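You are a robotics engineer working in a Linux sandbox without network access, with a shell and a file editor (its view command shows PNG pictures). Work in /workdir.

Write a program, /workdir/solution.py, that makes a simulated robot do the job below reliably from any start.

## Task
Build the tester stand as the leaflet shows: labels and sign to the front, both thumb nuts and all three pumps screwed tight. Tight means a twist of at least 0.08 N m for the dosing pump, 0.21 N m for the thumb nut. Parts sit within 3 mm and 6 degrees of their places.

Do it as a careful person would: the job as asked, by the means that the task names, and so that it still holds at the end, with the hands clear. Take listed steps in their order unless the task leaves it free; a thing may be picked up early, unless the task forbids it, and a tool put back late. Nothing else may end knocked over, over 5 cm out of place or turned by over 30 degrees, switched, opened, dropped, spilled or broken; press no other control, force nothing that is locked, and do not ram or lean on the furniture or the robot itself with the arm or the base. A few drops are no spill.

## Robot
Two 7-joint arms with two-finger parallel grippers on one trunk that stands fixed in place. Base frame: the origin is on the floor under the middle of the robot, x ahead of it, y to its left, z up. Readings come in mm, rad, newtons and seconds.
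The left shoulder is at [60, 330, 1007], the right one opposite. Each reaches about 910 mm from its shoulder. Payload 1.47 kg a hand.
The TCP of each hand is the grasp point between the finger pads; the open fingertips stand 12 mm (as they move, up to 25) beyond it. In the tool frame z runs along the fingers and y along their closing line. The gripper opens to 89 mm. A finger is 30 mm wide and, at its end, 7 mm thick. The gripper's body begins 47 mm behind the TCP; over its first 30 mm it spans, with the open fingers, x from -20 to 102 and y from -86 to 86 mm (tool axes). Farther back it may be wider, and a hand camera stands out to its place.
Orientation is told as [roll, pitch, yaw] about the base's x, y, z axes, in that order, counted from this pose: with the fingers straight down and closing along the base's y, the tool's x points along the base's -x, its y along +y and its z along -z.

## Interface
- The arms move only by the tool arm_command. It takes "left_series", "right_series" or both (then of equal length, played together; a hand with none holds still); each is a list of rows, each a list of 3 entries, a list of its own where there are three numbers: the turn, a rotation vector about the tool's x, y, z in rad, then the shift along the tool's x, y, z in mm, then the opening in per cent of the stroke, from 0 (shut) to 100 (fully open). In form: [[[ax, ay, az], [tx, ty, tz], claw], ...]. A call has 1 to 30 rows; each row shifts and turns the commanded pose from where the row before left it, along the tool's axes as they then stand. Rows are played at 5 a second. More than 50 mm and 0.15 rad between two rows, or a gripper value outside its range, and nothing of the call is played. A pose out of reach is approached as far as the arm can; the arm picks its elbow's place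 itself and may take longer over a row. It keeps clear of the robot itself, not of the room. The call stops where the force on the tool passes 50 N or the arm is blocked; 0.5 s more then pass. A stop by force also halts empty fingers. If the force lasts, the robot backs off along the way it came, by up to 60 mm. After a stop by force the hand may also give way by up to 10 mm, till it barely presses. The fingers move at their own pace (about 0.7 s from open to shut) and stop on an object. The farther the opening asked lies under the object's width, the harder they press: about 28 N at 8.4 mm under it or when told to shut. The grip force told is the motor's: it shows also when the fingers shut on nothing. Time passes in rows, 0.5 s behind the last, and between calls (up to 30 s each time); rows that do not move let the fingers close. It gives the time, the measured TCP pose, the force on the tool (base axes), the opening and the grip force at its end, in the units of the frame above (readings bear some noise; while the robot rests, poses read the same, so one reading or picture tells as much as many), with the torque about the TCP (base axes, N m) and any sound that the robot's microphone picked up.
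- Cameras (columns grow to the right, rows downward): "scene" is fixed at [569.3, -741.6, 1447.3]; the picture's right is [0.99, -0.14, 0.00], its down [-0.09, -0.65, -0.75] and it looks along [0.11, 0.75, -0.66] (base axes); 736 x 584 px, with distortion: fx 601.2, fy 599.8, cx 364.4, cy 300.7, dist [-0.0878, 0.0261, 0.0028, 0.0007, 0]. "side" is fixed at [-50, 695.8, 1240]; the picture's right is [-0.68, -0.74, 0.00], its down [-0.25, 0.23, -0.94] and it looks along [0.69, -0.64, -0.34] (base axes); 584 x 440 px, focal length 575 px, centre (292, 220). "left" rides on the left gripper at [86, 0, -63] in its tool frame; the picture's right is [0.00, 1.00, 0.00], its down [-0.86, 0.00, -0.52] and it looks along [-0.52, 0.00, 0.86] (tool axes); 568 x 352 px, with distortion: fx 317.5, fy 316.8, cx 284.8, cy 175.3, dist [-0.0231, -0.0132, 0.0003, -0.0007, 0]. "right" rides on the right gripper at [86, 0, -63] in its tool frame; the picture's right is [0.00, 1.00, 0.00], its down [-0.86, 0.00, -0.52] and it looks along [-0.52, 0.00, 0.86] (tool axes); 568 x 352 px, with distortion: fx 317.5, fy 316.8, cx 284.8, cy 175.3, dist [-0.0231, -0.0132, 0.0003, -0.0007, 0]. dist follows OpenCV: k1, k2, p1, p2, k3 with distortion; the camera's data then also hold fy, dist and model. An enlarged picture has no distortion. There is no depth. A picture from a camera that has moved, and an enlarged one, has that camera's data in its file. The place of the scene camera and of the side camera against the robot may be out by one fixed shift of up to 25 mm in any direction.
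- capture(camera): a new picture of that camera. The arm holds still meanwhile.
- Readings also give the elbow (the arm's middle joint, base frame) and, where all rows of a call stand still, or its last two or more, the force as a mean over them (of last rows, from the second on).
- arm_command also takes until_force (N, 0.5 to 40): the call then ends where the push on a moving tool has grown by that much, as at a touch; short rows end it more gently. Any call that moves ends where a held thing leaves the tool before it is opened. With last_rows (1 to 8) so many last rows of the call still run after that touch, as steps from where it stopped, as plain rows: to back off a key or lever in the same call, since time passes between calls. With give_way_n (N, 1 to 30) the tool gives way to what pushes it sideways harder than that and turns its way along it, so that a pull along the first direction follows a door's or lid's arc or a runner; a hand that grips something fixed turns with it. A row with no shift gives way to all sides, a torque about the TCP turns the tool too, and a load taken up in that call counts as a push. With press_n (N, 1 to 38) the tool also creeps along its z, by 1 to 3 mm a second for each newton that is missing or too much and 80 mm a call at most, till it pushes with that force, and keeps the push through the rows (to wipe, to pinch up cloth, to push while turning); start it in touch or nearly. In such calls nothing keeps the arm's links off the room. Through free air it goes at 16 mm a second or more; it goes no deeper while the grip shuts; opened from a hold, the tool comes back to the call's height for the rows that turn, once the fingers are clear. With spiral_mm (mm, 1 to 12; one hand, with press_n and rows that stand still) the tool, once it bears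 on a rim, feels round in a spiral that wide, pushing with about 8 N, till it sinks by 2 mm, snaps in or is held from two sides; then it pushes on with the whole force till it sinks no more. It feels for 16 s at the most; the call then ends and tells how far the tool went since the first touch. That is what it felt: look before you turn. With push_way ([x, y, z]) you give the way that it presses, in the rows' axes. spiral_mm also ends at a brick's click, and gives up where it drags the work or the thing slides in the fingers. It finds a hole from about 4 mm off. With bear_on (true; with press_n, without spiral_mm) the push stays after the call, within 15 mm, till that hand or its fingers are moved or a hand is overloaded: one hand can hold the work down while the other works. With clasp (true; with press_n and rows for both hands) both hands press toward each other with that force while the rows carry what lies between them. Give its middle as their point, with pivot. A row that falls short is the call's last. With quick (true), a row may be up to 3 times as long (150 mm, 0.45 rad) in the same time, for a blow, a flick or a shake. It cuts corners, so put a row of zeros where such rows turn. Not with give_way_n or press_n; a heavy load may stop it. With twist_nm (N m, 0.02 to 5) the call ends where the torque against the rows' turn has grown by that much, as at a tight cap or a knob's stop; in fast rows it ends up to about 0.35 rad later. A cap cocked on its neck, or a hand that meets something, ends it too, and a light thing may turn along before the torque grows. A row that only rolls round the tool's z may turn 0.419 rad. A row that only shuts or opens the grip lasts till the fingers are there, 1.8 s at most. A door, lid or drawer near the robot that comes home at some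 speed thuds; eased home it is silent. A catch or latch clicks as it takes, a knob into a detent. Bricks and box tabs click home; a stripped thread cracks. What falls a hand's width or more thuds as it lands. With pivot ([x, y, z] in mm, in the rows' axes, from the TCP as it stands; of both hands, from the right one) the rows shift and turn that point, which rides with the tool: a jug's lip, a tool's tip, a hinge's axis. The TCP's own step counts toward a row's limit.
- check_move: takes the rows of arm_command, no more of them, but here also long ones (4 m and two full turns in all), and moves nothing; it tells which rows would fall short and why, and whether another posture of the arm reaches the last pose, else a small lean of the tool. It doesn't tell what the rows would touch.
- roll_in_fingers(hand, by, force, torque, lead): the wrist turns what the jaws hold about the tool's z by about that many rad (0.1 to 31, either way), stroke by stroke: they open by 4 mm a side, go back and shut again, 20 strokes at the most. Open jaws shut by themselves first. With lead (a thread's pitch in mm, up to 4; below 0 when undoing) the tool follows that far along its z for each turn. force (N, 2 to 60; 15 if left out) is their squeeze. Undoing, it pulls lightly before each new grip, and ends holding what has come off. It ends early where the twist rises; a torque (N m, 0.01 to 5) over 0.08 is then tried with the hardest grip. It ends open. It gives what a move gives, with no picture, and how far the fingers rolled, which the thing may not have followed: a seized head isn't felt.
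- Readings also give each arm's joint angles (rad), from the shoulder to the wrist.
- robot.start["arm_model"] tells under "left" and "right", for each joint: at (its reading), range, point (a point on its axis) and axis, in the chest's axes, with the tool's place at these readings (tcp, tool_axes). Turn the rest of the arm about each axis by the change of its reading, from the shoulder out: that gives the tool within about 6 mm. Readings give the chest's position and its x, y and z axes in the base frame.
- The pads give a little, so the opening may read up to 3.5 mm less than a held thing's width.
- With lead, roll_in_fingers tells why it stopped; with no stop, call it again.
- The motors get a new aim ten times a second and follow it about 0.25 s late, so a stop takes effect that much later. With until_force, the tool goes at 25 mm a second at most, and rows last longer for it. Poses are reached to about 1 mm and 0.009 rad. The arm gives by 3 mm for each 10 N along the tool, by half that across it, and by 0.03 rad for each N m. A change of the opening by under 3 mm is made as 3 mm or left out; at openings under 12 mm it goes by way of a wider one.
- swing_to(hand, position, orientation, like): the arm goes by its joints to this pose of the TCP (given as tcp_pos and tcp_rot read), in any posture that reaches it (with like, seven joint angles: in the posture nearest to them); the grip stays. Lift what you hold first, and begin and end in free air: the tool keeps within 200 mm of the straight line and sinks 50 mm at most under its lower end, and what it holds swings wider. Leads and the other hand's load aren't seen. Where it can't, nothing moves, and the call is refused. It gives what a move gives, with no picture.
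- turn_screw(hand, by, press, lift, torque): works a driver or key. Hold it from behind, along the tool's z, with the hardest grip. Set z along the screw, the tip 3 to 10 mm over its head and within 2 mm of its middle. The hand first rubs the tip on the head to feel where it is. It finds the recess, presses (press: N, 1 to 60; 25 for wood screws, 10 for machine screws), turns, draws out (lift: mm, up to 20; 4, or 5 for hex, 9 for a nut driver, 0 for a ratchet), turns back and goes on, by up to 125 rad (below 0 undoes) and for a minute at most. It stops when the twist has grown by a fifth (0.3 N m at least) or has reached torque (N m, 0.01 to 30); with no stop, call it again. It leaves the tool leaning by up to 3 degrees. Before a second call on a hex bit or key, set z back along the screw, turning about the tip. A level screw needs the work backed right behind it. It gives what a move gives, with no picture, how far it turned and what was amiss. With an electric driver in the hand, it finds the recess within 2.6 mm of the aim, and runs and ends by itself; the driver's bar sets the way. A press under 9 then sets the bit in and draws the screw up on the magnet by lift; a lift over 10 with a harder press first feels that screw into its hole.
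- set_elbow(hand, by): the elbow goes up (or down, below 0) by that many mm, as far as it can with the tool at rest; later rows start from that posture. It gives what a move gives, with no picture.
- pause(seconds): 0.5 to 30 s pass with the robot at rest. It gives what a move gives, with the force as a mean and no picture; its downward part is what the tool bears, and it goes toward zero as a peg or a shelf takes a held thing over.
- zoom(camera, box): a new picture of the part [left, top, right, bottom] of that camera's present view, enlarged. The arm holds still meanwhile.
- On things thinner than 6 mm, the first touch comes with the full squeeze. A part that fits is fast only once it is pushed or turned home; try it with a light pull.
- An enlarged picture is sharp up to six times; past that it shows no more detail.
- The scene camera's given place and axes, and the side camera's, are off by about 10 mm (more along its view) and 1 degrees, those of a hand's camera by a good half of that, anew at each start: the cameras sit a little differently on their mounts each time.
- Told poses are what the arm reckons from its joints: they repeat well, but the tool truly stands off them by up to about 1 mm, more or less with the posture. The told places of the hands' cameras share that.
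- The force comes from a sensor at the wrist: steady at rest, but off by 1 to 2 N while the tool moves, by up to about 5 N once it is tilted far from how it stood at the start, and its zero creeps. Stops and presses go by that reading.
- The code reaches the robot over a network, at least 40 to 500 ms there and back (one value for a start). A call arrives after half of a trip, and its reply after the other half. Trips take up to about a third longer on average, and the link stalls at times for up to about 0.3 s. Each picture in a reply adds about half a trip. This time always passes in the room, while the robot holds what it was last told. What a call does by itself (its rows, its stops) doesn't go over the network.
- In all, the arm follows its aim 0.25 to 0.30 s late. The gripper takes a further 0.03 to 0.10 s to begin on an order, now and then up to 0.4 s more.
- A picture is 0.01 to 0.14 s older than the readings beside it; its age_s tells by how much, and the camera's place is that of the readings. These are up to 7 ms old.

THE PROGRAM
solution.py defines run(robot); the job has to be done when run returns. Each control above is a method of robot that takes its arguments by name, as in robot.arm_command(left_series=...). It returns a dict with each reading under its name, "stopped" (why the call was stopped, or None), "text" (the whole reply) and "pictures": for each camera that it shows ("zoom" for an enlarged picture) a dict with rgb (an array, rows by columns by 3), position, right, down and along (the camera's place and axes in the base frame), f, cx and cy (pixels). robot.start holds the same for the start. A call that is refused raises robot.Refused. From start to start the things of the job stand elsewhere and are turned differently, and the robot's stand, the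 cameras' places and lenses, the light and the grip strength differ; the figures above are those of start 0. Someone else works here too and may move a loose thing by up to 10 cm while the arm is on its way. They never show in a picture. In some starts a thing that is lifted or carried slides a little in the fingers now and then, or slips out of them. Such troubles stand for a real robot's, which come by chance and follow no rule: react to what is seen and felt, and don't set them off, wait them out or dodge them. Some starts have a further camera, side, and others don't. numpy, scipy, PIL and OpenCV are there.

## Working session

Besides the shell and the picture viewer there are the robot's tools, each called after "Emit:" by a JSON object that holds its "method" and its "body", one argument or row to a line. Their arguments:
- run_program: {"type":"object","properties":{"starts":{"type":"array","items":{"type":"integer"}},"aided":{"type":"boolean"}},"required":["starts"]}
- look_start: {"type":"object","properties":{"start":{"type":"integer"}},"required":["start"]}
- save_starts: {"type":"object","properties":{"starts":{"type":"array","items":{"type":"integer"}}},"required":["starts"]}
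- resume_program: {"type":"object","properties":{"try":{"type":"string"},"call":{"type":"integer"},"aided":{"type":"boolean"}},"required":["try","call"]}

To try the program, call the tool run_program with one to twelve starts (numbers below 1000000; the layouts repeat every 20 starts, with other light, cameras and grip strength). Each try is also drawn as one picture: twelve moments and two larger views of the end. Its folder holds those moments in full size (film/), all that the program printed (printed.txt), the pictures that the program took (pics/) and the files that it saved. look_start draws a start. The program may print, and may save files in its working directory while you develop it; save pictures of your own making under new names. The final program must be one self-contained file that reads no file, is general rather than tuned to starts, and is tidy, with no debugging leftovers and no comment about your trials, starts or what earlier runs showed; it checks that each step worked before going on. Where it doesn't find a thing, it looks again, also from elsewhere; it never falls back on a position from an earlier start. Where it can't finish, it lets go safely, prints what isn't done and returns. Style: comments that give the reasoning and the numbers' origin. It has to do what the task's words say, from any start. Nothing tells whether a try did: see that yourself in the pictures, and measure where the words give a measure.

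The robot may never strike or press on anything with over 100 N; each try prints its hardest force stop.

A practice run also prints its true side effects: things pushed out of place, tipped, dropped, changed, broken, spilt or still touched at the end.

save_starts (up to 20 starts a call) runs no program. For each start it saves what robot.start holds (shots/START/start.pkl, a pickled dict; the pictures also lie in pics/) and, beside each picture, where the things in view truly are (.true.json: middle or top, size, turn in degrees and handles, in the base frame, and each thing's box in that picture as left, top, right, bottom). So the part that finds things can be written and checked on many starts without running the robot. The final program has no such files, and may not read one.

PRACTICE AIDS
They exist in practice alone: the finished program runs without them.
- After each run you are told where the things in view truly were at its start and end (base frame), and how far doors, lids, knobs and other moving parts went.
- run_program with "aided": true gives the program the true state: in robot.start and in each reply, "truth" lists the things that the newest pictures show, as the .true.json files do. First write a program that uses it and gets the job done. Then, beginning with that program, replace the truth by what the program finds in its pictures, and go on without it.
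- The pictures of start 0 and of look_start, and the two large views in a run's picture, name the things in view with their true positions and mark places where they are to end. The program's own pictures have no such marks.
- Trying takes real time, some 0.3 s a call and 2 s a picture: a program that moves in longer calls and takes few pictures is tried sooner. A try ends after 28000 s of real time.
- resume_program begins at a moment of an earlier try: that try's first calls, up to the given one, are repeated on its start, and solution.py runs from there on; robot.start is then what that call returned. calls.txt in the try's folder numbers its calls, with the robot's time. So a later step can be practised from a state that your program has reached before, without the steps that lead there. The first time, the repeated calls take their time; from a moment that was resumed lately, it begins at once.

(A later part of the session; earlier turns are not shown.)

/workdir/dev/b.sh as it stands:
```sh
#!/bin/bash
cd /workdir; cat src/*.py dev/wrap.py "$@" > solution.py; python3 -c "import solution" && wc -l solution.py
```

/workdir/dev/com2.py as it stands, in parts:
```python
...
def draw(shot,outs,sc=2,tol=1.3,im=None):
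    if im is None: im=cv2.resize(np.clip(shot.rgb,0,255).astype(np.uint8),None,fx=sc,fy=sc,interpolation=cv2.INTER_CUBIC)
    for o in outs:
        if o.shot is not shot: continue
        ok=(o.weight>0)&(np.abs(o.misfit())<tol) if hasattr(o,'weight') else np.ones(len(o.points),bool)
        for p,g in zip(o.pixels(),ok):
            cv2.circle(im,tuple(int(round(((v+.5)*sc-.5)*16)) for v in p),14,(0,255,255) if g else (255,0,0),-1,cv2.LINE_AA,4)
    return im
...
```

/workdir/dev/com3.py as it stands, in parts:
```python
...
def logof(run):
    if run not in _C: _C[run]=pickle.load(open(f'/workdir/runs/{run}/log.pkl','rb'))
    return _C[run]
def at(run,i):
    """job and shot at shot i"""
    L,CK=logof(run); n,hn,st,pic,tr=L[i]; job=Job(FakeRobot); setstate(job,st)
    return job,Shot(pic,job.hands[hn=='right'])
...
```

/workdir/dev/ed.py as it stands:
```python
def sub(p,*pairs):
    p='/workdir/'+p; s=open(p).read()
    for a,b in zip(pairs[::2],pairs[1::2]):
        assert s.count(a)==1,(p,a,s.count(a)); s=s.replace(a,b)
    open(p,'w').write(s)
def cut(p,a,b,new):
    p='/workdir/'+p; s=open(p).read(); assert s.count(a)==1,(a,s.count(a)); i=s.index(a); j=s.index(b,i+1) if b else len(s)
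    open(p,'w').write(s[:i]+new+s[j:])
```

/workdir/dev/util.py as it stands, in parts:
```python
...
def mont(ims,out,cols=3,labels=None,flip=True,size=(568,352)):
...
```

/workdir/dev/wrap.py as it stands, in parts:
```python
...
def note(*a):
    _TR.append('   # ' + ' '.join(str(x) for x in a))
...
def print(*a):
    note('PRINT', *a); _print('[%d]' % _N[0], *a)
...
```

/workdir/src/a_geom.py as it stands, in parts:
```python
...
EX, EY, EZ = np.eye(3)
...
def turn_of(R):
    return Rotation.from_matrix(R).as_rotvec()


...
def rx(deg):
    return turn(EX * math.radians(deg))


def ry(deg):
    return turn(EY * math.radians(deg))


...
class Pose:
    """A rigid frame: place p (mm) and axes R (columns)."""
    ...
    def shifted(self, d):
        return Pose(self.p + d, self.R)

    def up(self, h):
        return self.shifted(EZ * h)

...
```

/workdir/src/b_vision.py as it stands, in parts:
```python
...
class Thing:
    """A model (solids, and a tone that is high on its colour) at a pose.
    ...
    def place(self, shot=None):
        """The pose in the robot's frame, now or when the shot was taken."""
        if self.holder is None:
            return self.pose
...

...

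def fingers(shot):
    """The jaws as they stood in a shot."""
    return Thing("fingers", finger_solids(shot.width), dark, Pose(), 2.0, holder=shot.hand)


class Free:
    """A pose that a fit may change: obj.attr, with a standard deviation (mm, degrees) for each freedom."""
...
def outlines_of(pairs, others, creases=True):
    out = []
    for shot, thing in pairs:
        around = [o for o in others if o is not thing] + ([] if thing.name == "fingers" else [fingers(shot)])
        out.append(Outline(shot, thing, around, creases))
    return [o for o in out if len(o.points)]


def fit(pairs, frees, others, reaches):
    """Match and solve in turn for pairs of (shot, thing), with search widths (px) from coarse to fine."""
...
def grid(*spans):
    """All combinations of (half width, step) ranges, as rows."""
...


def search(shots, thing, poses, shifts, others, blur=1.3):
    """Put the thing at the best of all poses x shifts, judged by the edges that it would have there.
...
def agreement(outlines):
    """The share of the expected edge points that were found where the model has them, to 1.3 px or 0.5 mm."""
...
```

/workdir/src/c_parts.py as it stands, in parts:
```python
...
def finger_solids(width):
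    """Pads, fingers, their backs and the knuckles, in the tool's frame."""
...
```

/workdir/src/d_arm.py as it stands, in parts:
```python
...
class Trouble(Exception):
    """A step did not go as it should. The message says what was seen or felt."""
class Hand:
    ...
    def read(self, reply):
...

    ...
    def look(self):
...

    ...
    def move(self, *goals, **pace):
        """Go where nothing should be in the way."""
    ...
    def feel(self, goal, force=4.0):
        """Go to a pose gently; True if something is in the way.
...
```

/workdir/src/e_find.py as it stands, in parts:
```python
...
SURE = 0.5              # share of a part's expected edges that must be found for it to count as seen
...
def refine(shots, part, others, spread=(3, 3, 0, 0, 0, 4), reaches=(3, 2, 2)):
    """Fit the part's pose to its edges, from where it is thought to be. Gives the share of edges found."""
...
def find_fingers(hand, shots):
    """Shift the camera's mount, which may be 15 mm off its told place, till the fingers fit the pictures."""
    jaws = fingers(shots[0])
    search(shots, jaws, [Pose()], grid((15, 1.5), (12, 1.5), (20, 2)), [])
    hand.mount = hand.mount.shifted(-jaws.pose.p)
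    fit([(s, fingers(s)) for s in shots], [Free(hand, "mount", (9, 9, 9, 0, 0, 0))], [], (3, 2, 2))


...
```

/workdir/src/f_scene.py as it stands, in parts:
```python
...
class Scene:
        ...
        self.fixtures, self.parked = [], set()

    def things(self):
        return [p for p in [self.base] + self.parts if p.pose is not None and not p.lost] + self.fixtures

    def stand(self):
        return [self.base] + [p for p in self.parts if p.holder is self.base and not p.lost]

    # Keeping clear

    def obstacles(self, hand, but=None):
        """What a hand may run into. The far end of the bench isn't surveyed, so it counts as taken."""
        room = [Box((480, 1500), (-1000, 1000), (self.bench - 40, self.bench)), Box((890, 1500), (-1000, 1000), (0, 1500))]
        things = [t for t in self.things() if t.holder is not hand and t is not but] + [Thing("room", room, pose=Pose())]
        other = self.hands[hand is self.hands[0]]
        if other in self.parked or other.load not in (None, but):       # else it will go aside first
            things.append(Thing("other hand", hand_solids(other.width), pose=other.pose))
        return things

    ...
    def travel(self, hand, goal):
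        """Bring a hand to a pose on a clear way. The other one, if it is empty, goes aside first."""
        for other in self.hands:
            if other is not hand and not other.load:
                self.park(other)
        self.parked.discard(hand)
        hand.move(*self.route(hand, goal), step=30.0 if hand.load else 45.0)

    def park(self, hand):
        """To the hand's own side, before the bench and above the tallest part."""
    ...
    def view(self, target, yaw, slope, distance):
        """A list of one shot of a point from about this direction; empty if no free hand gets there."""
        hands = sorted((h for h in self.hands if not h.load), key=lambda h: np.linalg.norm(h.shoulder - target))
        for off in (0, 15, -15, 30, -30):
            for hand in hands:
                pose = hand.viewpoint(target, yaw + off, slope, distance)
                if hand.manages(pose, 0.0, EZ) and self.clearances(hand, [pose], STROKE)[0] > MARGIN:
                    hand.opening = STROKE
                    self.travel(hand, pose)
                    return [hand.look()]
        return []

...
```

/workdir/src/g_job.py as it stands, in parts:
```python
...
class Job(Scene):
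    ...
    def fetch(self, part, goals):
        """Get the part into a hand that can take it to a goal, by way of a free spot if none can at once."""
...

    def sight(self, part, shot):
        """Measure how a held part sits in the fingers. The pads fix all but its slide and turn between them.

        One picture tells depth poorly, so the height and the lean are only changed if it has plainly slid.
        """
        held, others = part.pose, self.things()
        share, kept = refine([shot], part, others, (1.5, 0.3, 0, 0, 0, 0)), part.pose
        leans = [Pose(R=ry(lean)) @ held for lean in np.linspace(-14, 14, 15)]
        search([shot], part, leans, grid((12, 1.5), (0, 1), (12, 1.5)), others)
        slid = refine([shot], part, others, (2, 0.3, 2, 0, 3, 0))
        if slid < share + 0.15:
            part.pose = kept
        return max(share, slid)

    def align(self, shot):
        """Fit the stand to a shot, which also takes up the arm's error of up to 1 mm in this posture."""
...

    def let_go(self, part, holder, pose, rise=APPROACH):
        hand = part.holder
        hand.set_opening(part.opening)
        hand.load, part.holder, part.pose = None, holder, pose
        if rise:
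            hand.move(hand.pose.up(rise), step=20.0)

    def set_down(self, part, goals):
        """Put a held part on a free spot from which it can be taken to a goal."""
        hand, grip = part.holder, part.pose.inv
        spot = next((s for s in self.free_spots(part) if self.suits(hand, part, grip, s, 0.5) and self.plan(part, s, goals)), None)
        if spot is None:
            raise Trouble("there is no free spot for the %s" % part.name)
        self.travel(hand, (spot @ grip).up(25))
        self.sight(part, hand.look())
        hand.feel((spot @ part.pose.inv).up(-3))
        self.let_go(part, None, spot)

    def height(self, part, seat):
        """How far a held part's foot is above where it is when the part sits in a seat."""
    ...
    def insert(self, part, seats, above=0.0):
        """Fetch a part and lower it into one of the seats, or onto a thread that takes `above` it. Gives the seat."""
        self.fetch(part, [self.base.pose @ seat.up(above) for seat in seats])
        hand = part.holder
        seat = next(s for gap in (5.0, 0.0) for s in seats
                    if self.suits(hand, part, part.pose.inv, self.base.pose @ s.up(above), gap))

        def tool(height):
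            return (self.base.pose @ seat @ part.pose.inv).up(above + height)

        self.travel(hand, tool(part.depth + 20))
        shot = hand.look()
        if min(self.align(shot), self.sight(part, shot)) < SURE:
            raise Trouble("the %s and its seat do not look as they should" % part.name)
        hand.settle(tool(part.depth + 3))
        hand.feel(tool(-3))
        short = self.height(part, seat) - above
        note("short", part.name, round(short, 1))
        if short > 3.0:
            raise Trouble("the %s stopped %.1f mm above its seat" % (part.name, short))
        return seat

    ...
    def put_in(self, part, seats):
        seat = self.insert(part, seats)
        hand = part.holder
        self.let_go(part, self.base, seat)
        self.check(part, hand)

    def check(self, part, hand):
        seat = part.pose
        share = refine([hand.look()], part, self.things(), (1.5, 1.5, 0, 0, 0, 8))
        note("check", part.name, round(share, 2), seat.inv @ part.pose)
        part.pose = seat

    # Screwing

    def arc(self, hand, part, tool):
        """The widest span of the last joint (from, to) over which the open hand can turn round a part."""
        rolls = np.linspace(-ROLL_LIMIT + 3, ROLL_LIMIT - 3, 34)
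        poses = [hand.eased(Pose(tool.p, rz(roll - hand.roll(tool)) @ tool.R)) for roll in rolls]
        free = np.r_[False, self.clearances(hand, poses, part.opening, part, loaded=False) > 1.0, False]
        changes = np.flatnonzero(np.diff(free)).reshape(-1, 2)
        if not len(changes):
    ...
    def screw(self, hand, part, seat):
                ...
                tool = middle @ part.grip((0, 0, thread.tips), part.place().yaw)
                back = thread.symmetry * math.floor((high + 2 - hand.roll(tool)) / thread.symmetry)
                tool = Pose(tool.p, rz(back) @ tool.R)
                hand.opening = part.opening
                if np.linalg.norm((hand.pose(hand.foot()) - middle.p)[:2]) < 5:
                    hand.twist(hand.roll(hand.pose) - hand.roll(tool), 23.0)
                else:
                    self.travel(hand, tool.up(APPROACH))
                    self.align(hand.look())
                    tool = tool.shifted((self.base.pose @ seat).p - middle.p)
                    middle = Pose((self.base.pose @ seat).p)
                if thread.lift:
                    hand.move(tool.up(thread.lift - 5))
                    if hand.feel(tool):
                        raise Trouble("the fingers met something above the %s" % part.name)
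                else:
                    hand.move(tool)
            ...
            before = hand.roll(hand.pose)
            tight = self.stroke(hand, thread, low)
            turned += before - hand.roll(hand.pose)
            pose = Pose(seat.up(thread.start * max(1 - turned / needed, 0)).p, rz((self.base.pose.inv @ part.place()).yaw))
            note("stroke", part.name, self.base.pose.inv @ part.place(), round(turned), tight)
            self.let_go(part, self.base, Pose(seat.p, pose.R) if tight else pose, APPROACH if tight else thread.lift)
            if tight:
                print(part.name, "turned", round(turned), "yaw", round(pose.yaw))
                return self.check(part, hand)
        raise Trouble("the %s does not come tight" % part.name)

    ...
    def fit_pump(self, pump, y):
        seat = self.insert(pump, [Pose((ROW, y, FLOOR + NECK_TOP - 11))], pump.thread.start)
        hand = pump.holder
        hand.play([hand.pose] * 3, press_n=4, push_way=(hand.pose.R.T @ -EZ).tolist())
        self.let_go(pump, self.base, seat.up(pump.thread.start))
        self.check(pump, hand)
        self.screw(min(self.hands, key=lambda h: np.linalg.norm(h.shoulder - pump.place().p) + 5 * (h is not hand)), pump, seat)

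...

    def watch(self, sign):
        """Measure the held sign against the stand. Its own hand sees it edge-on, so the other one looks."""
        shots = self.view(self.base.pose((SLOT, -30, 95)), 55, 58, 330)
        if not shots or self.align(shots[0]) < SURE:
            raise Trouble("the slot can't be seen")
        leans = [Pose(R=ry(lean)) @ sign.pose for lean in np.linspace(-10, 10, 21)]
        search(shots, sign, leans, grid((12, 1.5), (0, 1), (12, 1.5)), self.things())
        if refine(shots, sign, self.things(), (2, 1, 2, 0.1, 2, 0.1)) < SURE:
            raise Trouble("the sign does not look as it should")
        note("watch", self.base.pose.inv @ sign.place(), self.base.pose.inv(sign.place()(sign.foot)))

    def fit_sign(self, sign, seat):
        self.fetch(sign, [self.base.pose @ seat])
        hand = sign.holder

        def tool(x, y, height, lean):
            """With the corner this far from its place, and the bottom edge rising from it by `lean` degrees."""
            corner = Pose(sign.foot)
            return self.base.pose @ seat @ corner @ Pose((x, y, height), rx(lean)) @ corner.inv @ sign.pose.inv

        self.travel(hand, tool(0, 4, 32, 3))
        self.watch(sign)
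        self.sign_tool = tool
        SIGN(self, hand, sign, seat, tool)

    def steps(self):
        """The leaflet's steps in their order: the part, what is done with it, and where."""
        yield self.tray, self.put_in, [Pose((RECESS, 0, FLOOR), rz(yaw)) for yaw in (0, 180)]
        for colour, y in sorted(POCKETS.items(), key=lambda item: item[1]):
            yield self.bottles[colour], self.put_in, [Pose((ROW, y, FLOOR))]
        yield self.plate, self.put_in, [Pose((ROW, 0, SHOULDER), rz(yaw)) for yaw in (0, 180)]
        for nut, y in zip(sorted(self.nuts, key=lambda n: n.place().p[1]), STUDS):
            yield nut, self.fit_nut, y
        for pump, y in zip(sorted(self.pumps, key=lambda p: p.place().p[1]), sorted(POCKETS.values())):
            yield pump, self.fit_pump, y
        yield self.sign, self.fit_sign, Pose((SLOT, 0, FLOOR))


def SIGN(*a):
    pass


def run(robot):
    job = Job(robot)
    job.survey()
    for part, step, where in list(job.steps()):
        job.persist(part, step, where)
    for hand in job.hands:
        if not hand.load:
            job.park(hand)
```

Emit:
{"method": "resume_program", "body": {
  "try": "026_start44",
  "call": 485
}}

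```text
start 44: the program ran to its end; ended at 953 s after 41 calls; force stops 0; side effects: ts sign is still touched; picture: runs/028_start44/film.png
truly, at the start (base frame, mm): tester bottle middle [574.0, 296.0, 792.0], turned -74.0 degrees; tester bottle middle [609.0, 414.0, 792.0], turned -105.0 degrees; tester bottle middle [559.0, 200.0, 792.0], turned -104.0 degrees; locking plate middle [685.0, 330.0, 758.0], turned -90.0 degrees; drip tray middle [651.0, -296.0, 749.0], turned -89.0 degrees; tester sign middle [770.0, 290.0, 841.0], turned -90.0 degrees; dosing pump middle [748.0, -230.0, 812.0], turned -90.0 degrees; dosing pump middle [748.0, -300.0, 812.0], turned -90.0 degrees; dosing pump middle [748.0, -370.0, 812.0], turned -90.0 degrees; thumb nut middle [549.0, -212.0, 748.0], turned -61.0 degrees; thumb nut middle [577.0, -282.0, 748.0], turned -76.0 degrees; tester stand base middle [700.0, 0.0, 801.0], turned -90.0 degrees
truly, at the end (base frame, mm): tester bottle middle [710.0, 72.0, 806.0], turned -92.0 degrees; tester bottle middle [710.0, 0.0, 806.0], turned -91.0 degrees; tester bottle middle [710.0, -72.0, 806.0], turned -92.0 degrees; locking plate middle [710.0, -2.0, 839.0], turned -90.0 degrees; drip tray middle [660.0, -1.0, 763.0], turned -90.0 degrees; tester sign middle [752.0, -3.0, 882.0], turned -90.0 degrees; dosing pump middle [703.0, 72.0, 827.0], turned -92.0 degrees; dosing pump middle [703.0, 0.0, 827.0], turned -91.0 degrees; dosing pump middle [703.0, -72.0, 827.0], turned -92.0 degrees; thumb nut middle [710.0, 126.0, 850.0], turned -81.0 degrees; thumb nut middle [710.0, -126.0, 850.0], turned -96.0 degrees; tester stand base middle [700.0, 0.0, 801.0], turned -90.0 degrees; leaflet middle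 [957.0, 123.0, 873.0], turned -83.0 degrees
[16] above corner [-0.05  2.7  18.44] rot [ 2.11 -1.91  0.04] F [-0.1 -1.4  0.5] M [ 0.25  0.01 -0.01]
[17] feel False corner [ 2.04  3.84 13.33] rot [ 2.09 -2.46  0.12] F [-0.8 -1.6  1.4] M [ 0.18  0.12 -0.01]
[18]  seen 0.66 corner [ 1.44  5.57 13.18] rot [ 3.07 -2.42  0.02] F [-0.8 -1.6  1.4] M [ 0.18  0.12 -0.01]
[19] up corner [ 1.34  4.89 31.51] rot [ 2.6  -2.6   0.13] F [-0.3 -1.4  0.5] M [ 0.25 -0.02  0.03]
[26] above corner [ 2.7   5.41 18.88] rot [ 2.49 -2.88  0.16] F [-0.4 -1.8  0.7] M [ 0.29 -0.01  0.03]
[27] feel False corner [ 1.84  3.02 11.76] rot [ 1.93 -2.57  0.22] F [-0.8 -1.4  0.5] M [0.23 0.03 0.03]
[28]  seen 0.76 corner [ 1.18  5.3  11.64] rot [ 3.87 -2.62  0.23] F [-0.8 -1.4  0.5] M [0.23 0.03 0.03]
[29] up corner [ 0.51  4.23 32.14] rot [ 2.31 -2.84 -0.29] F [-0.3 -1.6  0.2] M [0.23 0.   0.02]
[36] above corner [ 0.98  3.93 18.41] rot [ 2.56 -1.83  0.11] F [-0.3 -1.5  0.6] M [ 0.26 -0.01  0.03]
[37] feel False corner [ 0.31  4.34 11.53] rot [ 2.63 -1.42 -0.03] F [ 0.5 -0.9  0.3] M [ 0.4  -0.11  0.  ]
[38]  seen 0.69 corner [ 0.83  3.46 12.63] rot [ 2.24 -1.61  0.1 ] F [ 0.5 -0.9  0.3] M [ 0.4  -0.11  0.  ]
[39] up corner [-1.17  3.55 31.88] rot [ 2.52 -1.41  0.14] F [-0.7 -1.5  0.5] M [ 0.23 -0.04  0.04]
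calls 41 shots 8 wall 66
```

```bash
cd /workdir && cat > dev/s3.py <<'E'
exec(open('dev/com3.py').read())
run=sys.argv[1]; ims=[]
for i in map(int,sys.argv[2:]):
    j,s=at(run,i); p=j.sign; others=j.things()
    j.align(s)
    o=fit([(s,p)],[Free(p,'pose',(2,1,2,0.3,2,0.3))],others,(3,2,2)); ob=fit([(s,j.base)],[Free(j.base,'pose',(.01,0,0,0,0,0))],others,(2,)); ims.append(draw(s,o+ob))
mont(ims,'pics/m.png',cols=2,labels=sys.argv[2:],flip=False,size=(1000,620))
E
python3 dev/s3.py 028_start44 1 2 4 6; cut -c1-200 runs/028_start44/trace.txt | sed -n 10,45p
```

```text
9 t=914.8 arm_ l n=15  (748.1, -48.1, 968.0; yaw 89.5, tilt 47.9) F[-0.3 -1.3  0.5] M[ 0.22 -0.01  0.02] w=4.1
10 t=919.4 arm_ r n=19  (657.6, -171.4, 993.4; yaw 55.0, tilt 26.9) F[ 0.1 -1.5 -1.1] M[ 0.27 -0.03  0.04] w=88.8
11 t=0.0 capt r shot 1
   # align 0.75 cpu 0.3 (699.7, -0.1, 739.0; yaw -0.2, tilt 0.0)
   # refine ('sign', (-168.4, -0.6, 85.3; yaw 90.0, tilt 49.1)) 0.74 cpu 0.0 
   # watch (58.1, 1.8, 47.2; yaw -0.3, tilt 3.0) [ 57.74 -78.16  45.38]
12 t=921.3 arm_ l n=2  (750.1, -49.1, 963.6; yaw 90.0, tilt 46.8) F[-0.3 -1.4  0.6] M[ 0.25 -0.02  0.02] w=4.1
13 t=922.4 arm_ l n=2  (749.7, -49.5, 955.5; yaw 89.8, tilt 46.9) F[-0.5 -1.3  0.4] M[ 0.22 -0.03  0.05] w=4.1
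14 t=923.5 arm_ l n=2  (750.0, -48.7, 956.1; yaw 90.0, tilt 46.8) F[-0.4 -1.5  0.5] M[0.25 0.   0.04] w=4.1
15 t=924.6 arm_ l n=2  (751.3, -49.1, 956.6; yaw 89.8, tilt 46.8) F[-0.1 -1.5  0.4] M[0.25 0.02 0.01] w=4.1
16 t=925.7 arm_ l n=2  (749.7, -50.0, 955.6; yaw 89.9, tilt 47.1) F[-0.1 -1.4  0.5] M[ 0.25  0.01 -0.01] w=4.1
   # PRINT above corner [-0.05  2.7  18.44] rot [ 2.11 -1.91  0.04] F [-0.1 -1.4  0.5] M [ 0.25  0.01 -0.01]
17 t=927.1 arm_ l n=4 {'until_force': 3.0} (750.0, -48.8, 950.4; yaw 89.9, tilt 47.1) F[-0.8 -1.6  1.4] M[ 0.18  0.12 -0.01] w=4.1
   # PRINT feel False corner [ 2.04  3.84 13.33] rot [ 2.09 -2.46  0.12] F [-0.8 -1.6  1.4] M [ 0.18  0.12 -0.01]
18 t=0.0 capt r shot 2
   # align 0.75 cpu 0.3 (700.0, 0.1, 739.0; yaw -0.2, tilt 0.0)
   # refine ('sign', (-168.7, -0.4, 83.1; yaw 90.3, tilt 50.1)) 0.66 cpu 0.0 
   # PRINT  seen 0.66 corner [ 1.44  5.57 13.18] rot [ 3.07 -2.42  0.02] F [-0.8 -1.6  1.4] M [ 0.18  0.12 -0.01]
19 t=929.2 arm_ l n=4  (749.0, -49.2, 968.8; yaw 89.9, tilt 46.6) F[-0.3 -1.4  0.5] M[ 0.25 -0.02  0.03] w=4.1
   # PRINT up corner [ 1.34  4.89 31.51] rot [ 2.6  -2.6   0.13] F [-0.3 -1.4  0.5] M [ 0.25 -0.02  0.03]
20 t=930.3 arm_ r n=2  (657.2, -169.8, 993.6; yaw 55.1, tilt 26.9) F[ 0.1 -1.4 -1.2] M[ 0.25 -0.03  0.03] w=88.8
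21 t=0.0 capt r shot 3
   # align 0.77 cpu 0.3 (700.0, 0.3, 739.0; yaw -0.1, tilt 0.0)
   # refine ('sign', (-169.6, -1.2, 86.5; yaw 90.1, tilt 47.9)) 0.74 cpu 0.0 
   # watch (58.8, 4.4, 47.5; yaw -0.0, tilt 2.9) [ 58.82 -75.57  45.6 ]
22 t=932.2 arm_ l n=2  (748.4, -52.4, 963.4; yaw 89.9, tilt 46.1) F[-0.7 -1.4  0.4] M[ 0.23 -0.05  0.05] w=4.1
23 t=933.3 arm_ l n=2  (748.9, -51.6, 956.1; yaw 89.8, tilt 45.7) F[-0.3 -1.8  0.4] M[0.28 0.   0.03] w=4.1
24 t=934.4 arm_ l n=2  (748.4, -52.6, 956.6; yaw 90.0, tilt 45.9) F[-0.5 -1.5  0.6] M[ 0.27 -0.03  0.05] w=4.1
25 t=935.5 arm_ l n=2  (750.0, -52.5, 956.6; yaw 90.1, tilt 45.9) F[-0.3 -1.9  0.4] M[0.28 0.   0.03] w=4.1
26 t=936.5 arm_ l n=2  (748.8, -51.9, 956.5; yaw 90.0, tilt 45.5) F[-0.4 -1.8  0.7] M[ 0.29 -0.01  0.03] w=4.1
   # PRINT above corner [ 2.7   5.41 18.88] rot [ 2.49 -2.88  0.16] F [-0.4 -1.8  0.7] M [ 0.29 -0.01  0.03]
27 t=938.0 arm_ l n=4 {'until_force': 3.0} (748.9, -52.5, 949.2; yaw 90.1, tilt 46.0) F[-0.8 -1.4  0.5] M[0.23 0.03 0.03] w=4.1
   # PRINT feel False corner [ 1.84  3.02 11.76] rot [ 1.93 -2.57  0.22] F [-0.8 -1.4  0.5] M [0.23 0.03 0.03]
28 t=0.0 capt r shot 4
   # align 0.78 cpu 0.3 (700.0, 0.4, 739.0; yaw -0.1, tilt 0.0)
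   # refine ('sign', (-169.2, -0.6, 83.1; yaw 90.1, tilt 49.8)) 0.76 cpu 0.0 
```

View /workdir/pics/m.png

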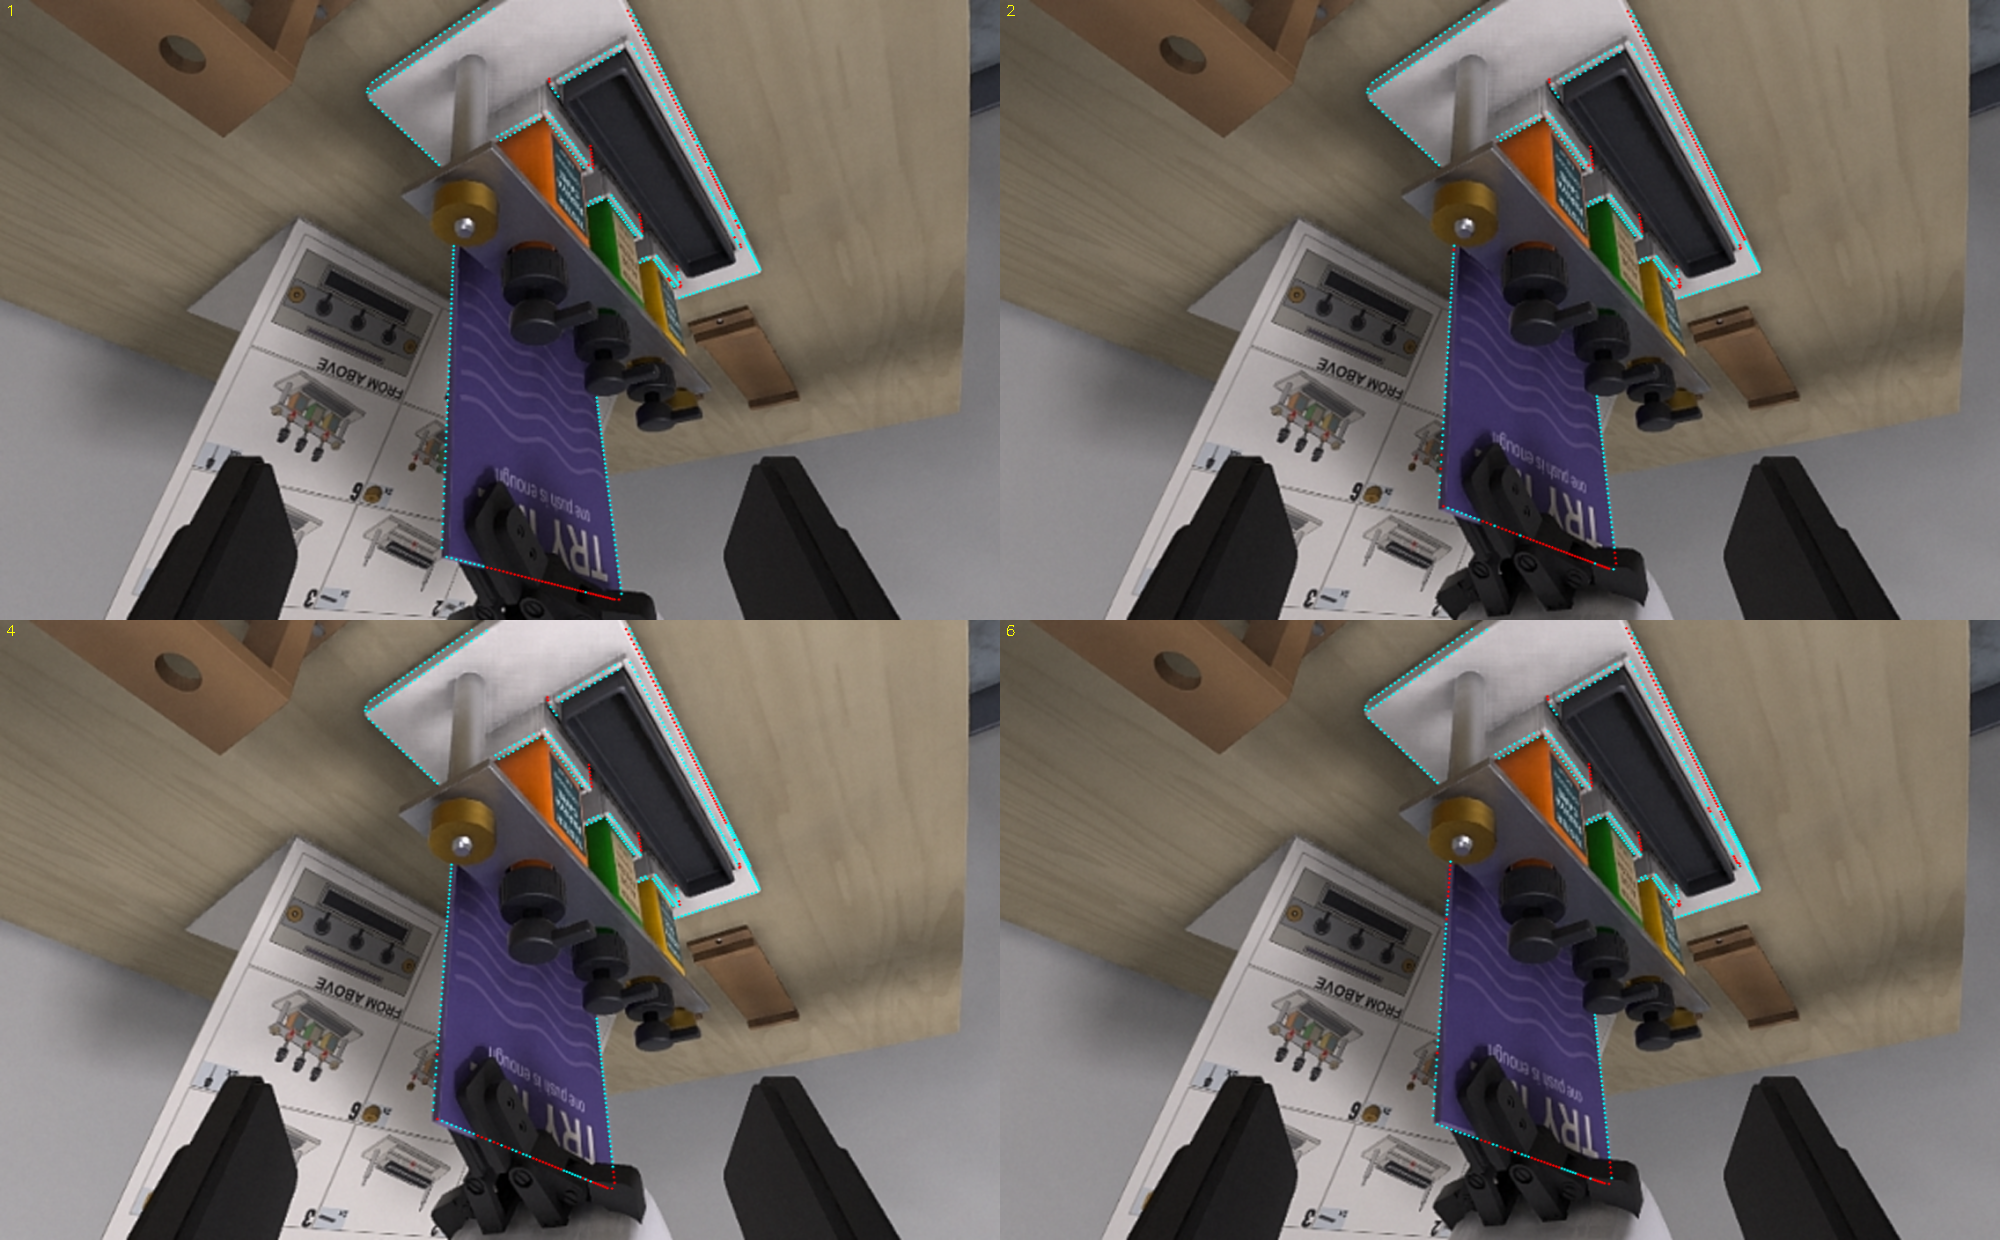

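```bash
cd /workdir && cat > dev/s1.py <<'E'
exec(open('dev/com3.py').read())
for run in ['026_start0','026_start41','026_start42','026_start44','027_start44']:
    L,CK=logof(run); last=None
    for i,(n,hn,st,pic,tr) in enumerate(L):
        j,s=at(run,i); h=s.hand
        if h.load is None: continue
        p=h.load; held=p.pose; others=j.things()
        lean=0 if isinstance(p,(Nut,Pump)) else 2.5
        a=refine([s],p,others,(1.5,0.3,0,0,0,0)); pa=p.pose
        leans=[Pose(R=ry(l))@held for l in np.linspace(-14,14,15)*lean/2.5]
        search([s],p,leans,grid((12,1.5),(0,1),(12,1.5)),others)
        b=refine([s],p,others,(2,0.5,2,0,lean,0)); pb=p.pose
        p.pose=held; c=refine([s],p,others,(2,0.5,1.5,0,lean,0),(8,4,2,2)); pc=p.pose
        def d(q):
            r=np.degrees(turn_of(q.R@pa.R.T))[1]; f=q(p.foot)-pa(p.foot); return '%5.1f deg foot %5.1f %4.1f %5.1f'%(r,*f)
        print(run[1:3],run[-2:],i,'%-14s'%p.name,'tight %.2f dx %4.1f| wide %.2f %s | mid %.2f %s'%(a,(pa.p-held.p)[0],b,d(pb),c,d(pc)))
E
python3 dev/s1.py
```

```text
26 t0 11 drip tray      tight 1.00 dx  0.4| wide 0.92   0.4 deg foot  -1.1 -0.3   5.5 | mid 0.95   1.2 deg foot   0.2 -0.1   1.4
26 t0 14 orange bottle  tight 0.94 dx -0.6| wide 0.97   0.6 deg foot   0.3 -0.0   0.4 | mid 0.97   0.5 deg foot   0.3 -0.0   0.2
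26 t0 17 green bottle   tight 0.85 dx -0.6| wide 0.87   2.0 deg foot   1.5  0.1   1.9 | mid 0.87   1.8 deg foot   1.5  0.0   1.7
26 t0 18 green bottle   tight 0.86 dx -0.1| wide 0.80   1.9 deg foot   1.5  0.1   1.9 | mid 0.84   1.8 deg foot   1.5  0.0   1.7
26 t0 19 green bottle   tight 0.86 dx  0.0| wide 0.89   1.7 deg foot   1.3  0.0   1.8 | mid 0.88   1.6 deg foot   1.3  0.0   1.7
26 t0 22 yellow bottle  tight 0.89 dx -1.8| wide 0.96   0.4 deg foot   0.3 -0.0  -0.3 | mid 0.96   0.5 deg foot   0.6 -0.0  -0.7
26 t0 25 locking plate  tight 0.97 dx -0.6| wide 0.96   0.7 deg foot  -0.1  0.0   0.2 | mid 0.96   0.6 deg foot  -0.1  0.0   0.2
26 t0 31 thumb nut      tight 0.70 dx -2.1| wide 0.94   0.0 deg foot   1.1 -0.0  -1.5 | mid 0.93   0.0 deg foot   1.2 -0.2  -1.7
26 t0 32 thumb nut      tight 0.94 dx -0.2| wide 0.92   0.0 deg foot   0.1 -0.0  -0.1 | mid 1.00   0.0 deg foot   0.8 -0.0  -0.8
26 t0 33 thumb nut      tight 0.61 dx -0.2| wide 0.91   0.0 deg foot   1.9 -0.0  -2.3 | mid 0.96   0.0 deg foot   1.3 -0.1  -1.8
26 t0 34 thumb nut      tight 0.46 dx -1.2| wide 0.76   0.0 deg foot   2.0  0.0  -3.6 | mid 0.86   0.0 deg foot   1.6 -0.0  -3.0
26 t0 35 thumb nut      tight 0.68 dx  0.3| wide 0.68   0.0 deg foot   0.6  0.0  -0.6 | mid 0.68   0.0 deg foot   0.3  0.0  -0.3
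26 41 13 drip tray      tight 0.74 dx  0.4| wide 0.81   5.0 deg foot   3.5 -0.1   7.3 | mid 0.77   1.3 deg foot   1.4 -0.9   0.5
26 41 14 drip tray      tight 0.70 dx  0.6| wide 0.81   3.5 deg foot   2.4  0.1   6.6 | mid 0.90   3.4 deg foot   1.7 -1.1   0.9
26 41 15 drip tray      tight 0.78 dx  0.3| wide 0.88   3.2 deg foot   1.0 -0.1   6.0 | mid 0.95   3.2 deg foot   2.9 -1.1   0.4
26 41 16 drip tray      tight 0.80 dx -0.1| wide 0.94   3.2 deg foot   2.2 -0.0   6.0 | mid 0.95   3.2 deg foot   2.9 -0.8   0.9
26 41 17 drip tray      tight 0.80 dx  0.3| wide 0.90   3.5 deg foot   4.6  0.0   5.9 | mid 0.95   3.4 deg foot   2.7 -1.0   0.6
26 41 18 drip tray      tight 0.86 dx  0.5| wide 0.93   3.4 deg foot   0.3  0.1   6.0 | mid 0.95   3.3 deg foot   2.1 -0.8   0.8
26 42 14 drip tray      tight 0.95 dx -0.1| wide 0.98   0.1 deg foot  -0.6 -0.5   2.9 | mid 0.74   2.5 deg foot   0.8 -0.9   1.8
26 42 17 orange bottle  tight 0.89 dx -0.9| wide 1.00   1.1 deg foot   0.5 -0.1  -0.2 | mid 1.00   1.2 deg foot   0.6 -0.1  -0.3
26 42 20 green bottle   tight 0.75 dx -0.6| wide 0.96   1.3 deg foot  -0.7  0.3   2.8 | mid 0.95   1.1 deg foot  -0.7  0.3   2.6
26 42 23 yellow bottle  tight 0.92 dx -0.1| wide 0.99   0.8 deg foot  -0.3  0.2   1.4 | mid 0.99   0.7 deg foot  -0.3  0.2   1.3
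26 42 26 locking plate  tight 0.77 dx -1.1| wide 0.94   0.6 deg foot  -0.6 -0.1   1.5 | mid 0.92   0.3 deg foot  -0.5 -0.1   1.3
26 42 29 thumb nut      tight 1.00 dx -0.1| wide 1.00   0.0 deg foot  -1.2  0.1   1.1 | mid 1.00   0.0 deg foot  -0.8  0.0   0.7
26 42 30 thumb nut      tight 1.00 dx  0.5| wide 1.00   0.0 deg foot  -1.0  0.1   0.9 | mid 1.00   0.0 deg foot  -0.9  0.1   0.8
26 42 31 thumb nut      tight 1.00 dx -0.0| wide 1.00   0.0 deg foot  -1.2  0.1   1.0 | mid 1.00   0.0 deg foot  -0.7  0.0   0.6
26 42 32 thumb nut      tight 1.00 dx -0.0| wide 1.00   0.0 deg foot  -1.2  0.1   1.1 | mid 1.00   0.0 deg foot  -0.7  0.0   0.6
26 42 33 thumb nut      tight 1.00 dx -0.1| wide 1.00   0.0 deg foot  -1.3  0.1   1.1 | mid 1.00   0.0 deg foot  -0.8  0.0   0.7
26 42 34 thumb nut      tight 1.00 dx -0.0| wide 1.00   0.0 deg foot  -1.3  0.1   1.2 | mid 1.00   0.0 deg foot  -0.8  0.1   0.7
26 44 15 drip tray      tight 0.91 dx -0.1| wide 0.78  -0.1 deg foot  -2.8  0.3   5.4 | mid 0.93   0.1 deg foot   0.3 -0.7  -1.2
26 44 18 orange bottle  tight 0.96 dx -0.1| wide 0.97   0.6 deg foot  -0.2  0.1   1.1 | mid 0.97   0.6 deg foot  -0.0  0.1   0.9
26 44 21 green bottle   tight 0.84 dx -0.3| wide 0.87   2.0 deg foot   1.1  0.1   0.8 | mid 0.84   1.8 deg foot   1.2  0.1   0.7
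26 44 22 green bottle   tight 0.85 dx -0.3| wide 0.89   2.0 deg foot   1.4  0.1   0.8 | mid 0.88   1.9 deg foot   1.4  0.1   0.7
26 44 23 green bottle   tight 0.84 dx  0.0| wide 0.92   2.0 deg foot   1.3  0.1   0.8 | mid 0.89   1.8 deg foot   1.3  0.1   0.7
26 44 24 green bottle   tight 0.83 dx -0.1| wide 0.89   2.0 deg foot   1.4  0.1   0.8 | mid 0.89   1.9 deg foot   1.4  0.1   0.8
26 44 25 green bottle   tight 0.83 dx -0.1| wide 0.89   1.8 deg foot   1.4  0.1   0.7 | mid 0.89   1.7 deg foot   1.4  0.1   0.7
26 44 26 green bottle   tight 0.84 dx -0.0| wide 0.96   1.7 deg foot   1.2  0.1   0.8 | mid 0.93   1.6 deg foot   1.2  0.1   0.6
26 44 29 yellow bottle  tight 0.91 dx -0.4| wide 0.99   1.0 deg foot   0.4  0.0   0.1 | mid 0.97   1.1 deg foot   0.4  0.0   0.1
26 44 32 locking plate  tight 0.72 dx  0.7| wide 0.73   4.9 deg foot  -1.1  0.1   3.1 | mid 0.89   0.8 deg foot   0.3 -0.2  -0.3
26 44 35 thumb nut      tight 0.94 dx -1.0| wide 1.00   0.0 deg foot   1.9 -0.0  -1.7 | mid 1.00   0.0 deg foot   1.5 -0.0  -1.4
26 44 38 thumb nut      tight 0.90 dx -0.4| wide 1.00   0.0 deg foot   1.6 -0.0  -1.8 | mid 1.00   0.0 deg foot   0.4 -0.1  -0.4
26 44 40 thumb nut      tight 1.00 dx  0.1| wide 1.00   0.0 deg foot   0.6 -0.0  -0.5 | mid 1.00   0.0 deg foot   0.4 -0.0  -0.3
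26 44 43 dosing pump    tight 0.88 dx -0.1| wide 0.88   0.0 deg foot   0.3 -0.1  -0.4 | mid 0.88   0.0 deg foot   0.3 -0.0  -0.4
26 44 44 dosing pump    tight 0.88 dx  0.1| wide 0.88   0.0 deg foot   0.4 -0.1  -0.5 | mid 0.88   0.0 deg foot   0.4 -0.1  -0.5
26 44 48 dosing pump    tight 0.88 dx -0.2| wide 0.94   0.0 deg foot   0.7 -0.0  -1.0 | mid 0.94   0.0 deg foot   0.6 -0.0  -0.8
26 44 52 dosing pump    tight 0.84 dx  0.2| wide 0.84   0.0 deg foot   1.4 -0.0  -1.1 | mid 0.84   0.0 deg foot   0.8 -0.0  -0.7
27 44 1 drip tray      tight 0.79 dx  0.3| wide 0.80   0.6 deg foot   0.3 -0.2   0.2 | mid 0.89   0.6 deg foot   1.0 -0.2   0.0
27 44 2 drip tray      tight 0.89 dx  0.5| wide 0.94   0.4 deg foot   5.3  0.0   4.6 | mid 0.85   0.7 deg foot   0.9 -1.2  -1.9
27 44 3 drip tray      tight 0.93 dx  0.1| wide 0.98  -0.7 deg foot  -1.3  0.2   4.2 | mid 0.94  -0.3 deg foot   0.6 -1.1  -2.5
27 44 4 drip tray      tight 0.91 dx -0.1| wide 0.96  -0.2 deg foot  -1.1 -0.0   4.1 | mid 0.95   0.0 deg foot   0.4 -0.7  -1.4
27 44 5 drip tray      tight 0.84 dx -0.2| wide 0.90   0.3 deg foot   6.1  0.1   4.6 | mid 0.90   0.6 deg foot   0.9 -1.4  -2.2
27 44 6 drip tray      tight 0.91 dx  0.2| wide 0.82  -1.0 deg foot  -3.0  0.2   3.9 | mid 0.93  -0.4 deg foot   0.5 -1.1  -2.6
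27 44 7 drip tray      tight 0.86 dx -0.3| wide 0.92   0.9 deg foot   6.5  0.0   4.8 | mid 0.92   1.2 deg foot   1.2 -1.5  -2.1
27 44 8 drip tray      tight 0.79 dx -0.1| wide 0.90   0.2 deg foot   6.5  0.1   4.6 | mid 0.89   0.5 deg foot   1.3 -1.3  -2.1
27 44 9 drip tray      tight 0.86 dx  0.0| wide 0.96  -1.3 deg foot  -1.5  0.2   3.8 | mid 0.90  -0.8 deg foot   0.3 -1.1  -2.6
27 44 10 drip tray      tight 0.93 dx -0.0| wide 0.96  -0.1 deg foot  -1.1  0.1   4.4 | mid 0.87   0.3 deg foot   0.7 -1.1  -2.0
27 44 13 orange bottle  tight 0.99 dx -0.7| wide 1.00   0.4 deg foot  -0.5  0.1   1.9 | mid 0.99   0.6 deg foot   0.3 -0.0   0.2
27 44 14 orange bottle  tight 0.73 dx -0.2| wide 1.00  -2.1 deg foot  -2.4  0.2   0.8 | mid 1.00  -1.9 deg foot  -2.1  0.2   0.4
27 44 15 orange bottle  tight 0.89 dx -0.2| wide 0.97  -1.4 deg foot  -1.6  0.1   1.1 | mid 0.97  -0.9 deg foot  -0.8  0.1  -0.2
27 44 16 orange bottle  tight 1.00 dx -0.1| wide 0.97  -0.6 deg foot  -1.2  0.1   1.8 | mid 0.97  -0.2 deg foot  -0.4  0.1   0.6
27 44 17 orange bottle  tight 0.97 dx  0.1| wide 0.97  -0.3 deg foot  -1.0  0.1   1.9 | mid 1.00  -0.3 deg foot  -0.7  0.0   1.1
27 44 18 orange bottle  tight 0.94 dx  0.5| wide 0.94   0.4 deg foot  -0.6  0.0   2.1 | mid 0.96   0.7 deg foot   0.0  0.0   1.0
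27 44 19 orange bottle  tight 0.94 dx  0.0| wide 0.97  -0.2 deg foot  -0.8  0.0   1.8 | mid 0.94   0.0 deg foot  -0.2  0.0   0.5
27 44 20 orange bottle  tight 0.94 dx -0.0| wide 1.00  -0.4 deg foot  -0.8 -0.0   1.2 | mid 0.99  -0.1 deg foot  -0.2  0.0   0.3
27 44 21 orange bottle  tight 0.99 dx  0.2| wide 0.97  -0.2 deg foot  -0.7  0.0   1.7 | mid 0.99   0.1 deg foot  -0.3  0.0   1.2
27 44 22 orange bottle  tight 1.00 dx -0.0| wide 1.00  -0.1 deg foot  -0.6  0.0   1.3 | mid 0.99  -0.3 deg foot  -0.5  0.0   0.8
```

```bash
cd /workdir && cat > /tmp/e.py <<'E'
exec(open('dev/ed.py').read())
cut('src/g_job.py','    def sight(self, part, shot):','    def let_go(','''    def align(self, shots):
        """Fit the stand to the first shot and the others to the stand: each arm errs by up to 1 mm with its posture."""
        frees = [Free(self.base, "pose", (1.5, 1.5, 0.5, 0, 0, 0.4))]
        frees += [Free(shot, "tool", (1.5, 1.5, 1.5, 0.2, 0.2, 0.2)) for shot in shots[1:]]
        outlines = fit([(shot, thing) for shot in shots for thing in self.stand()], frees, self.things(), (4, 2, 2))
        if agreement([o for o in outlines if o.thing is self.base]) < SURE:
            raise Trouble("the stand is not where it was")

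    def sight(self, part):
        """Measure how a held part sits in the fingers, against the stand and from two sides.

        The pads fix all but its slide and its turn between them. These are searched for widely, in case
        it has slipped, but a far pose has to fit plainly better than a near one.
        """
        hand, held = part.holder, part.pose
        middle = part.place()((part.lo + part.hi) / 2) - EZ * part.depth / 2
        shots = [hand.look()] + self.view(middle, 20 * hand.side, 60, 280)
        self.park(self.other(hand))
        self.align(shots)
        others, spread = self.things(), (2, 0.3, 2, 0.2, 2.5, 0.2)
        near, kept = refine(shots, part, others, spread, (5, 3, 2, 2)), part.pose
        leans = [Pose(R=ry(lean)) @ held for lean in np.linspace(-14, 14, 15)]
        search(shots, part, leans, grid((12, 1.5), (0, 1), (12, 1.5)), others)
        far = refine(shots, part, others, spread)
        if far < near + 0.08:
            part.pose = kept
        if max(near, far) < SURE:
            raise Trouble("the %s does not look as it should in the fingers" % part.name)

''')
sub('src/g_job.py',
'''        self.sight(part, hand.look())
        hand.feel((spot @ part.pose.inv).up(-3))
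''','''        hand.feel((spot @ grip).up(-5))
''',
'''        shot = hand.look()
        if min(self.align(shot), self.sight(part, shot)) < SURE:
            raise Trouble("the %s and its seat do not look as they should" % part.name)
''','''        self.sight(part)
''',
'''        if short > 3.0:
''','''        if short > 4.5:
''',
'''        hand = part.holder
        self.let_go(part, self.base, seat)
        self.check(part, hand)
''','''        self.let_go(part, self.base, seat)
        self.check(part)
''',
'self.align(hand.look())','self.align([hand.look()])',
'return self.check(part, hand)','return self.check(part)',
'self.check(pump, hand)','self.check(pump)')
cut('src/g_job.py','    def check(self, part, hand):','    # Screwing','''    def check(self, part):
        seat = part.pose
        middle = part.place()((part.lo + part.hi) / 2)
        shots = self.view(middle, 0, 55, 260)
        self.align(shots)
        share = refine(shots, part, self.things(), (1.5, 1.5, 3, 2, 0.5, 4 * (part.period > 0)), (5, 3, 2))
        e = seat.inv @ part.pose
        note("check", part.name, round(share, 2), e.p, np.degrees(turn_of(e.R)))
        part.pose = seat

''')
cut('src/g_job.py','    def watch(self, sign):','    def steps(self):','''    def fit_sign(self, sign, seat):
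        """The slot is only 0.6 mm wider and longer than the sign, so a corner goes in first and finds the end."""
        self.fetch(sign, [self.base.pose @ seat])
        hand = sign.holder

        def tool(x, y, height, lean):
            """With the corner this far from its place, and the bottom edge rising from it by `lean` degrees."""
            corner = Pose(sign.foot)
            return self.base.pose @ seat @ corner @ Pose((x, y, height), rx(lean)) @ corner.inv @ sign.pose.inv

        self.travel(hand, tool(0, 4, 32, 3))
        self.sight(sign)
        for x in (0, 1.5, -1.5, 3, -3):
            hand.move(tool(x, 4, 20, 3), step=10.0)
            if not hand.feel(tool(x, 4, 11, 3), 3.0):
                break
        else:
            raise Trouble("the corner of the sign does not find the slot")
        hand.move(tool(x, -1, 11, 3), step=2.0)
        hand.feel(tool(0, -1, -3, 1), 3.0)
        short = self.height(sign, seat)
        note("short", sign.name, x, round(short, 1))
        if short > 4.5:
            raise Trouble("the sign stopped %.1f mm above its seat" % short)
        self.let_go(sign, self.base, seat)
        self.check(sign)

''')
cut('src/g_job.py','def SIGN(*a):','def run(robot):','')
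sub('src/f_scene.py',
'''    # Keeping clear
''','''    def other(self, hand):
        return self.hands[hand is self.hands[0]]

    # Keeping clear
''',
'other = self.hands[hand is self.hands[0]]\n        if other in','other = self.other(hand)\n        if other in',
'''        for other in self.hands:
            if other is not hand and not other.load:
                self.park(other)
''','''        if not self.other(hand).load:
            self.park(self.other(hand))
''',
'''key=lambda h: np.linalg.norm(h.shoulder - target))
''','''key=lambda h: np.linalg.norm(h.shoulder - target) + 150 * (h in self.parked))
''')
sub('src/b_vision.py','''        around = [o for o in others if o is not thing] + ([] if thing.name == "fingers" else [fingers(shot)])
''','''        around = [o for o in others if o is not thing] + ([] if thing.name == "fingers" else [fingers(shot)])
        around += [jaws(h, h.width) for h in {o.holder for o in others} - {None, shot.hand} if not isinstance(h, Thing)]
''','''def fingers(shot):
    """The jaws as they stood in a shot."""
    return Thing("fingers", finger_solids(shot.width), dark, Pose(), 2.0, holder=shot.hand)
''','''def jaws(hand, width):
    return Thing("fingers", finger_solids(width), dark, Pose(), 2.0, holder=hand)


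def fingers(shot):
    """The jaws as they stood in a shot."""
    return jaws(shot.hand, shot.width)
''')
sub('src/e_find.py','''    jaws = fingers(shots[0])
    search(shots, jaws, [Pose()], grid((15, 1.5), (12, 1.5), (20, 2)), [])
    hand.mount = hand.mount.shifted(-jaws.pose.p)
''','''    seen = fingers(shots[0])
    search(shots, seen, [Pose()], grid((15, 1.5), (12, 1.5), (20, 2)), [])
    hand.mount = hand.mount.shifted(-seen.pose.p)
''')
E
python3 /tmp/e.py; dev/b.sh
```

```text
1642 solution.py
```

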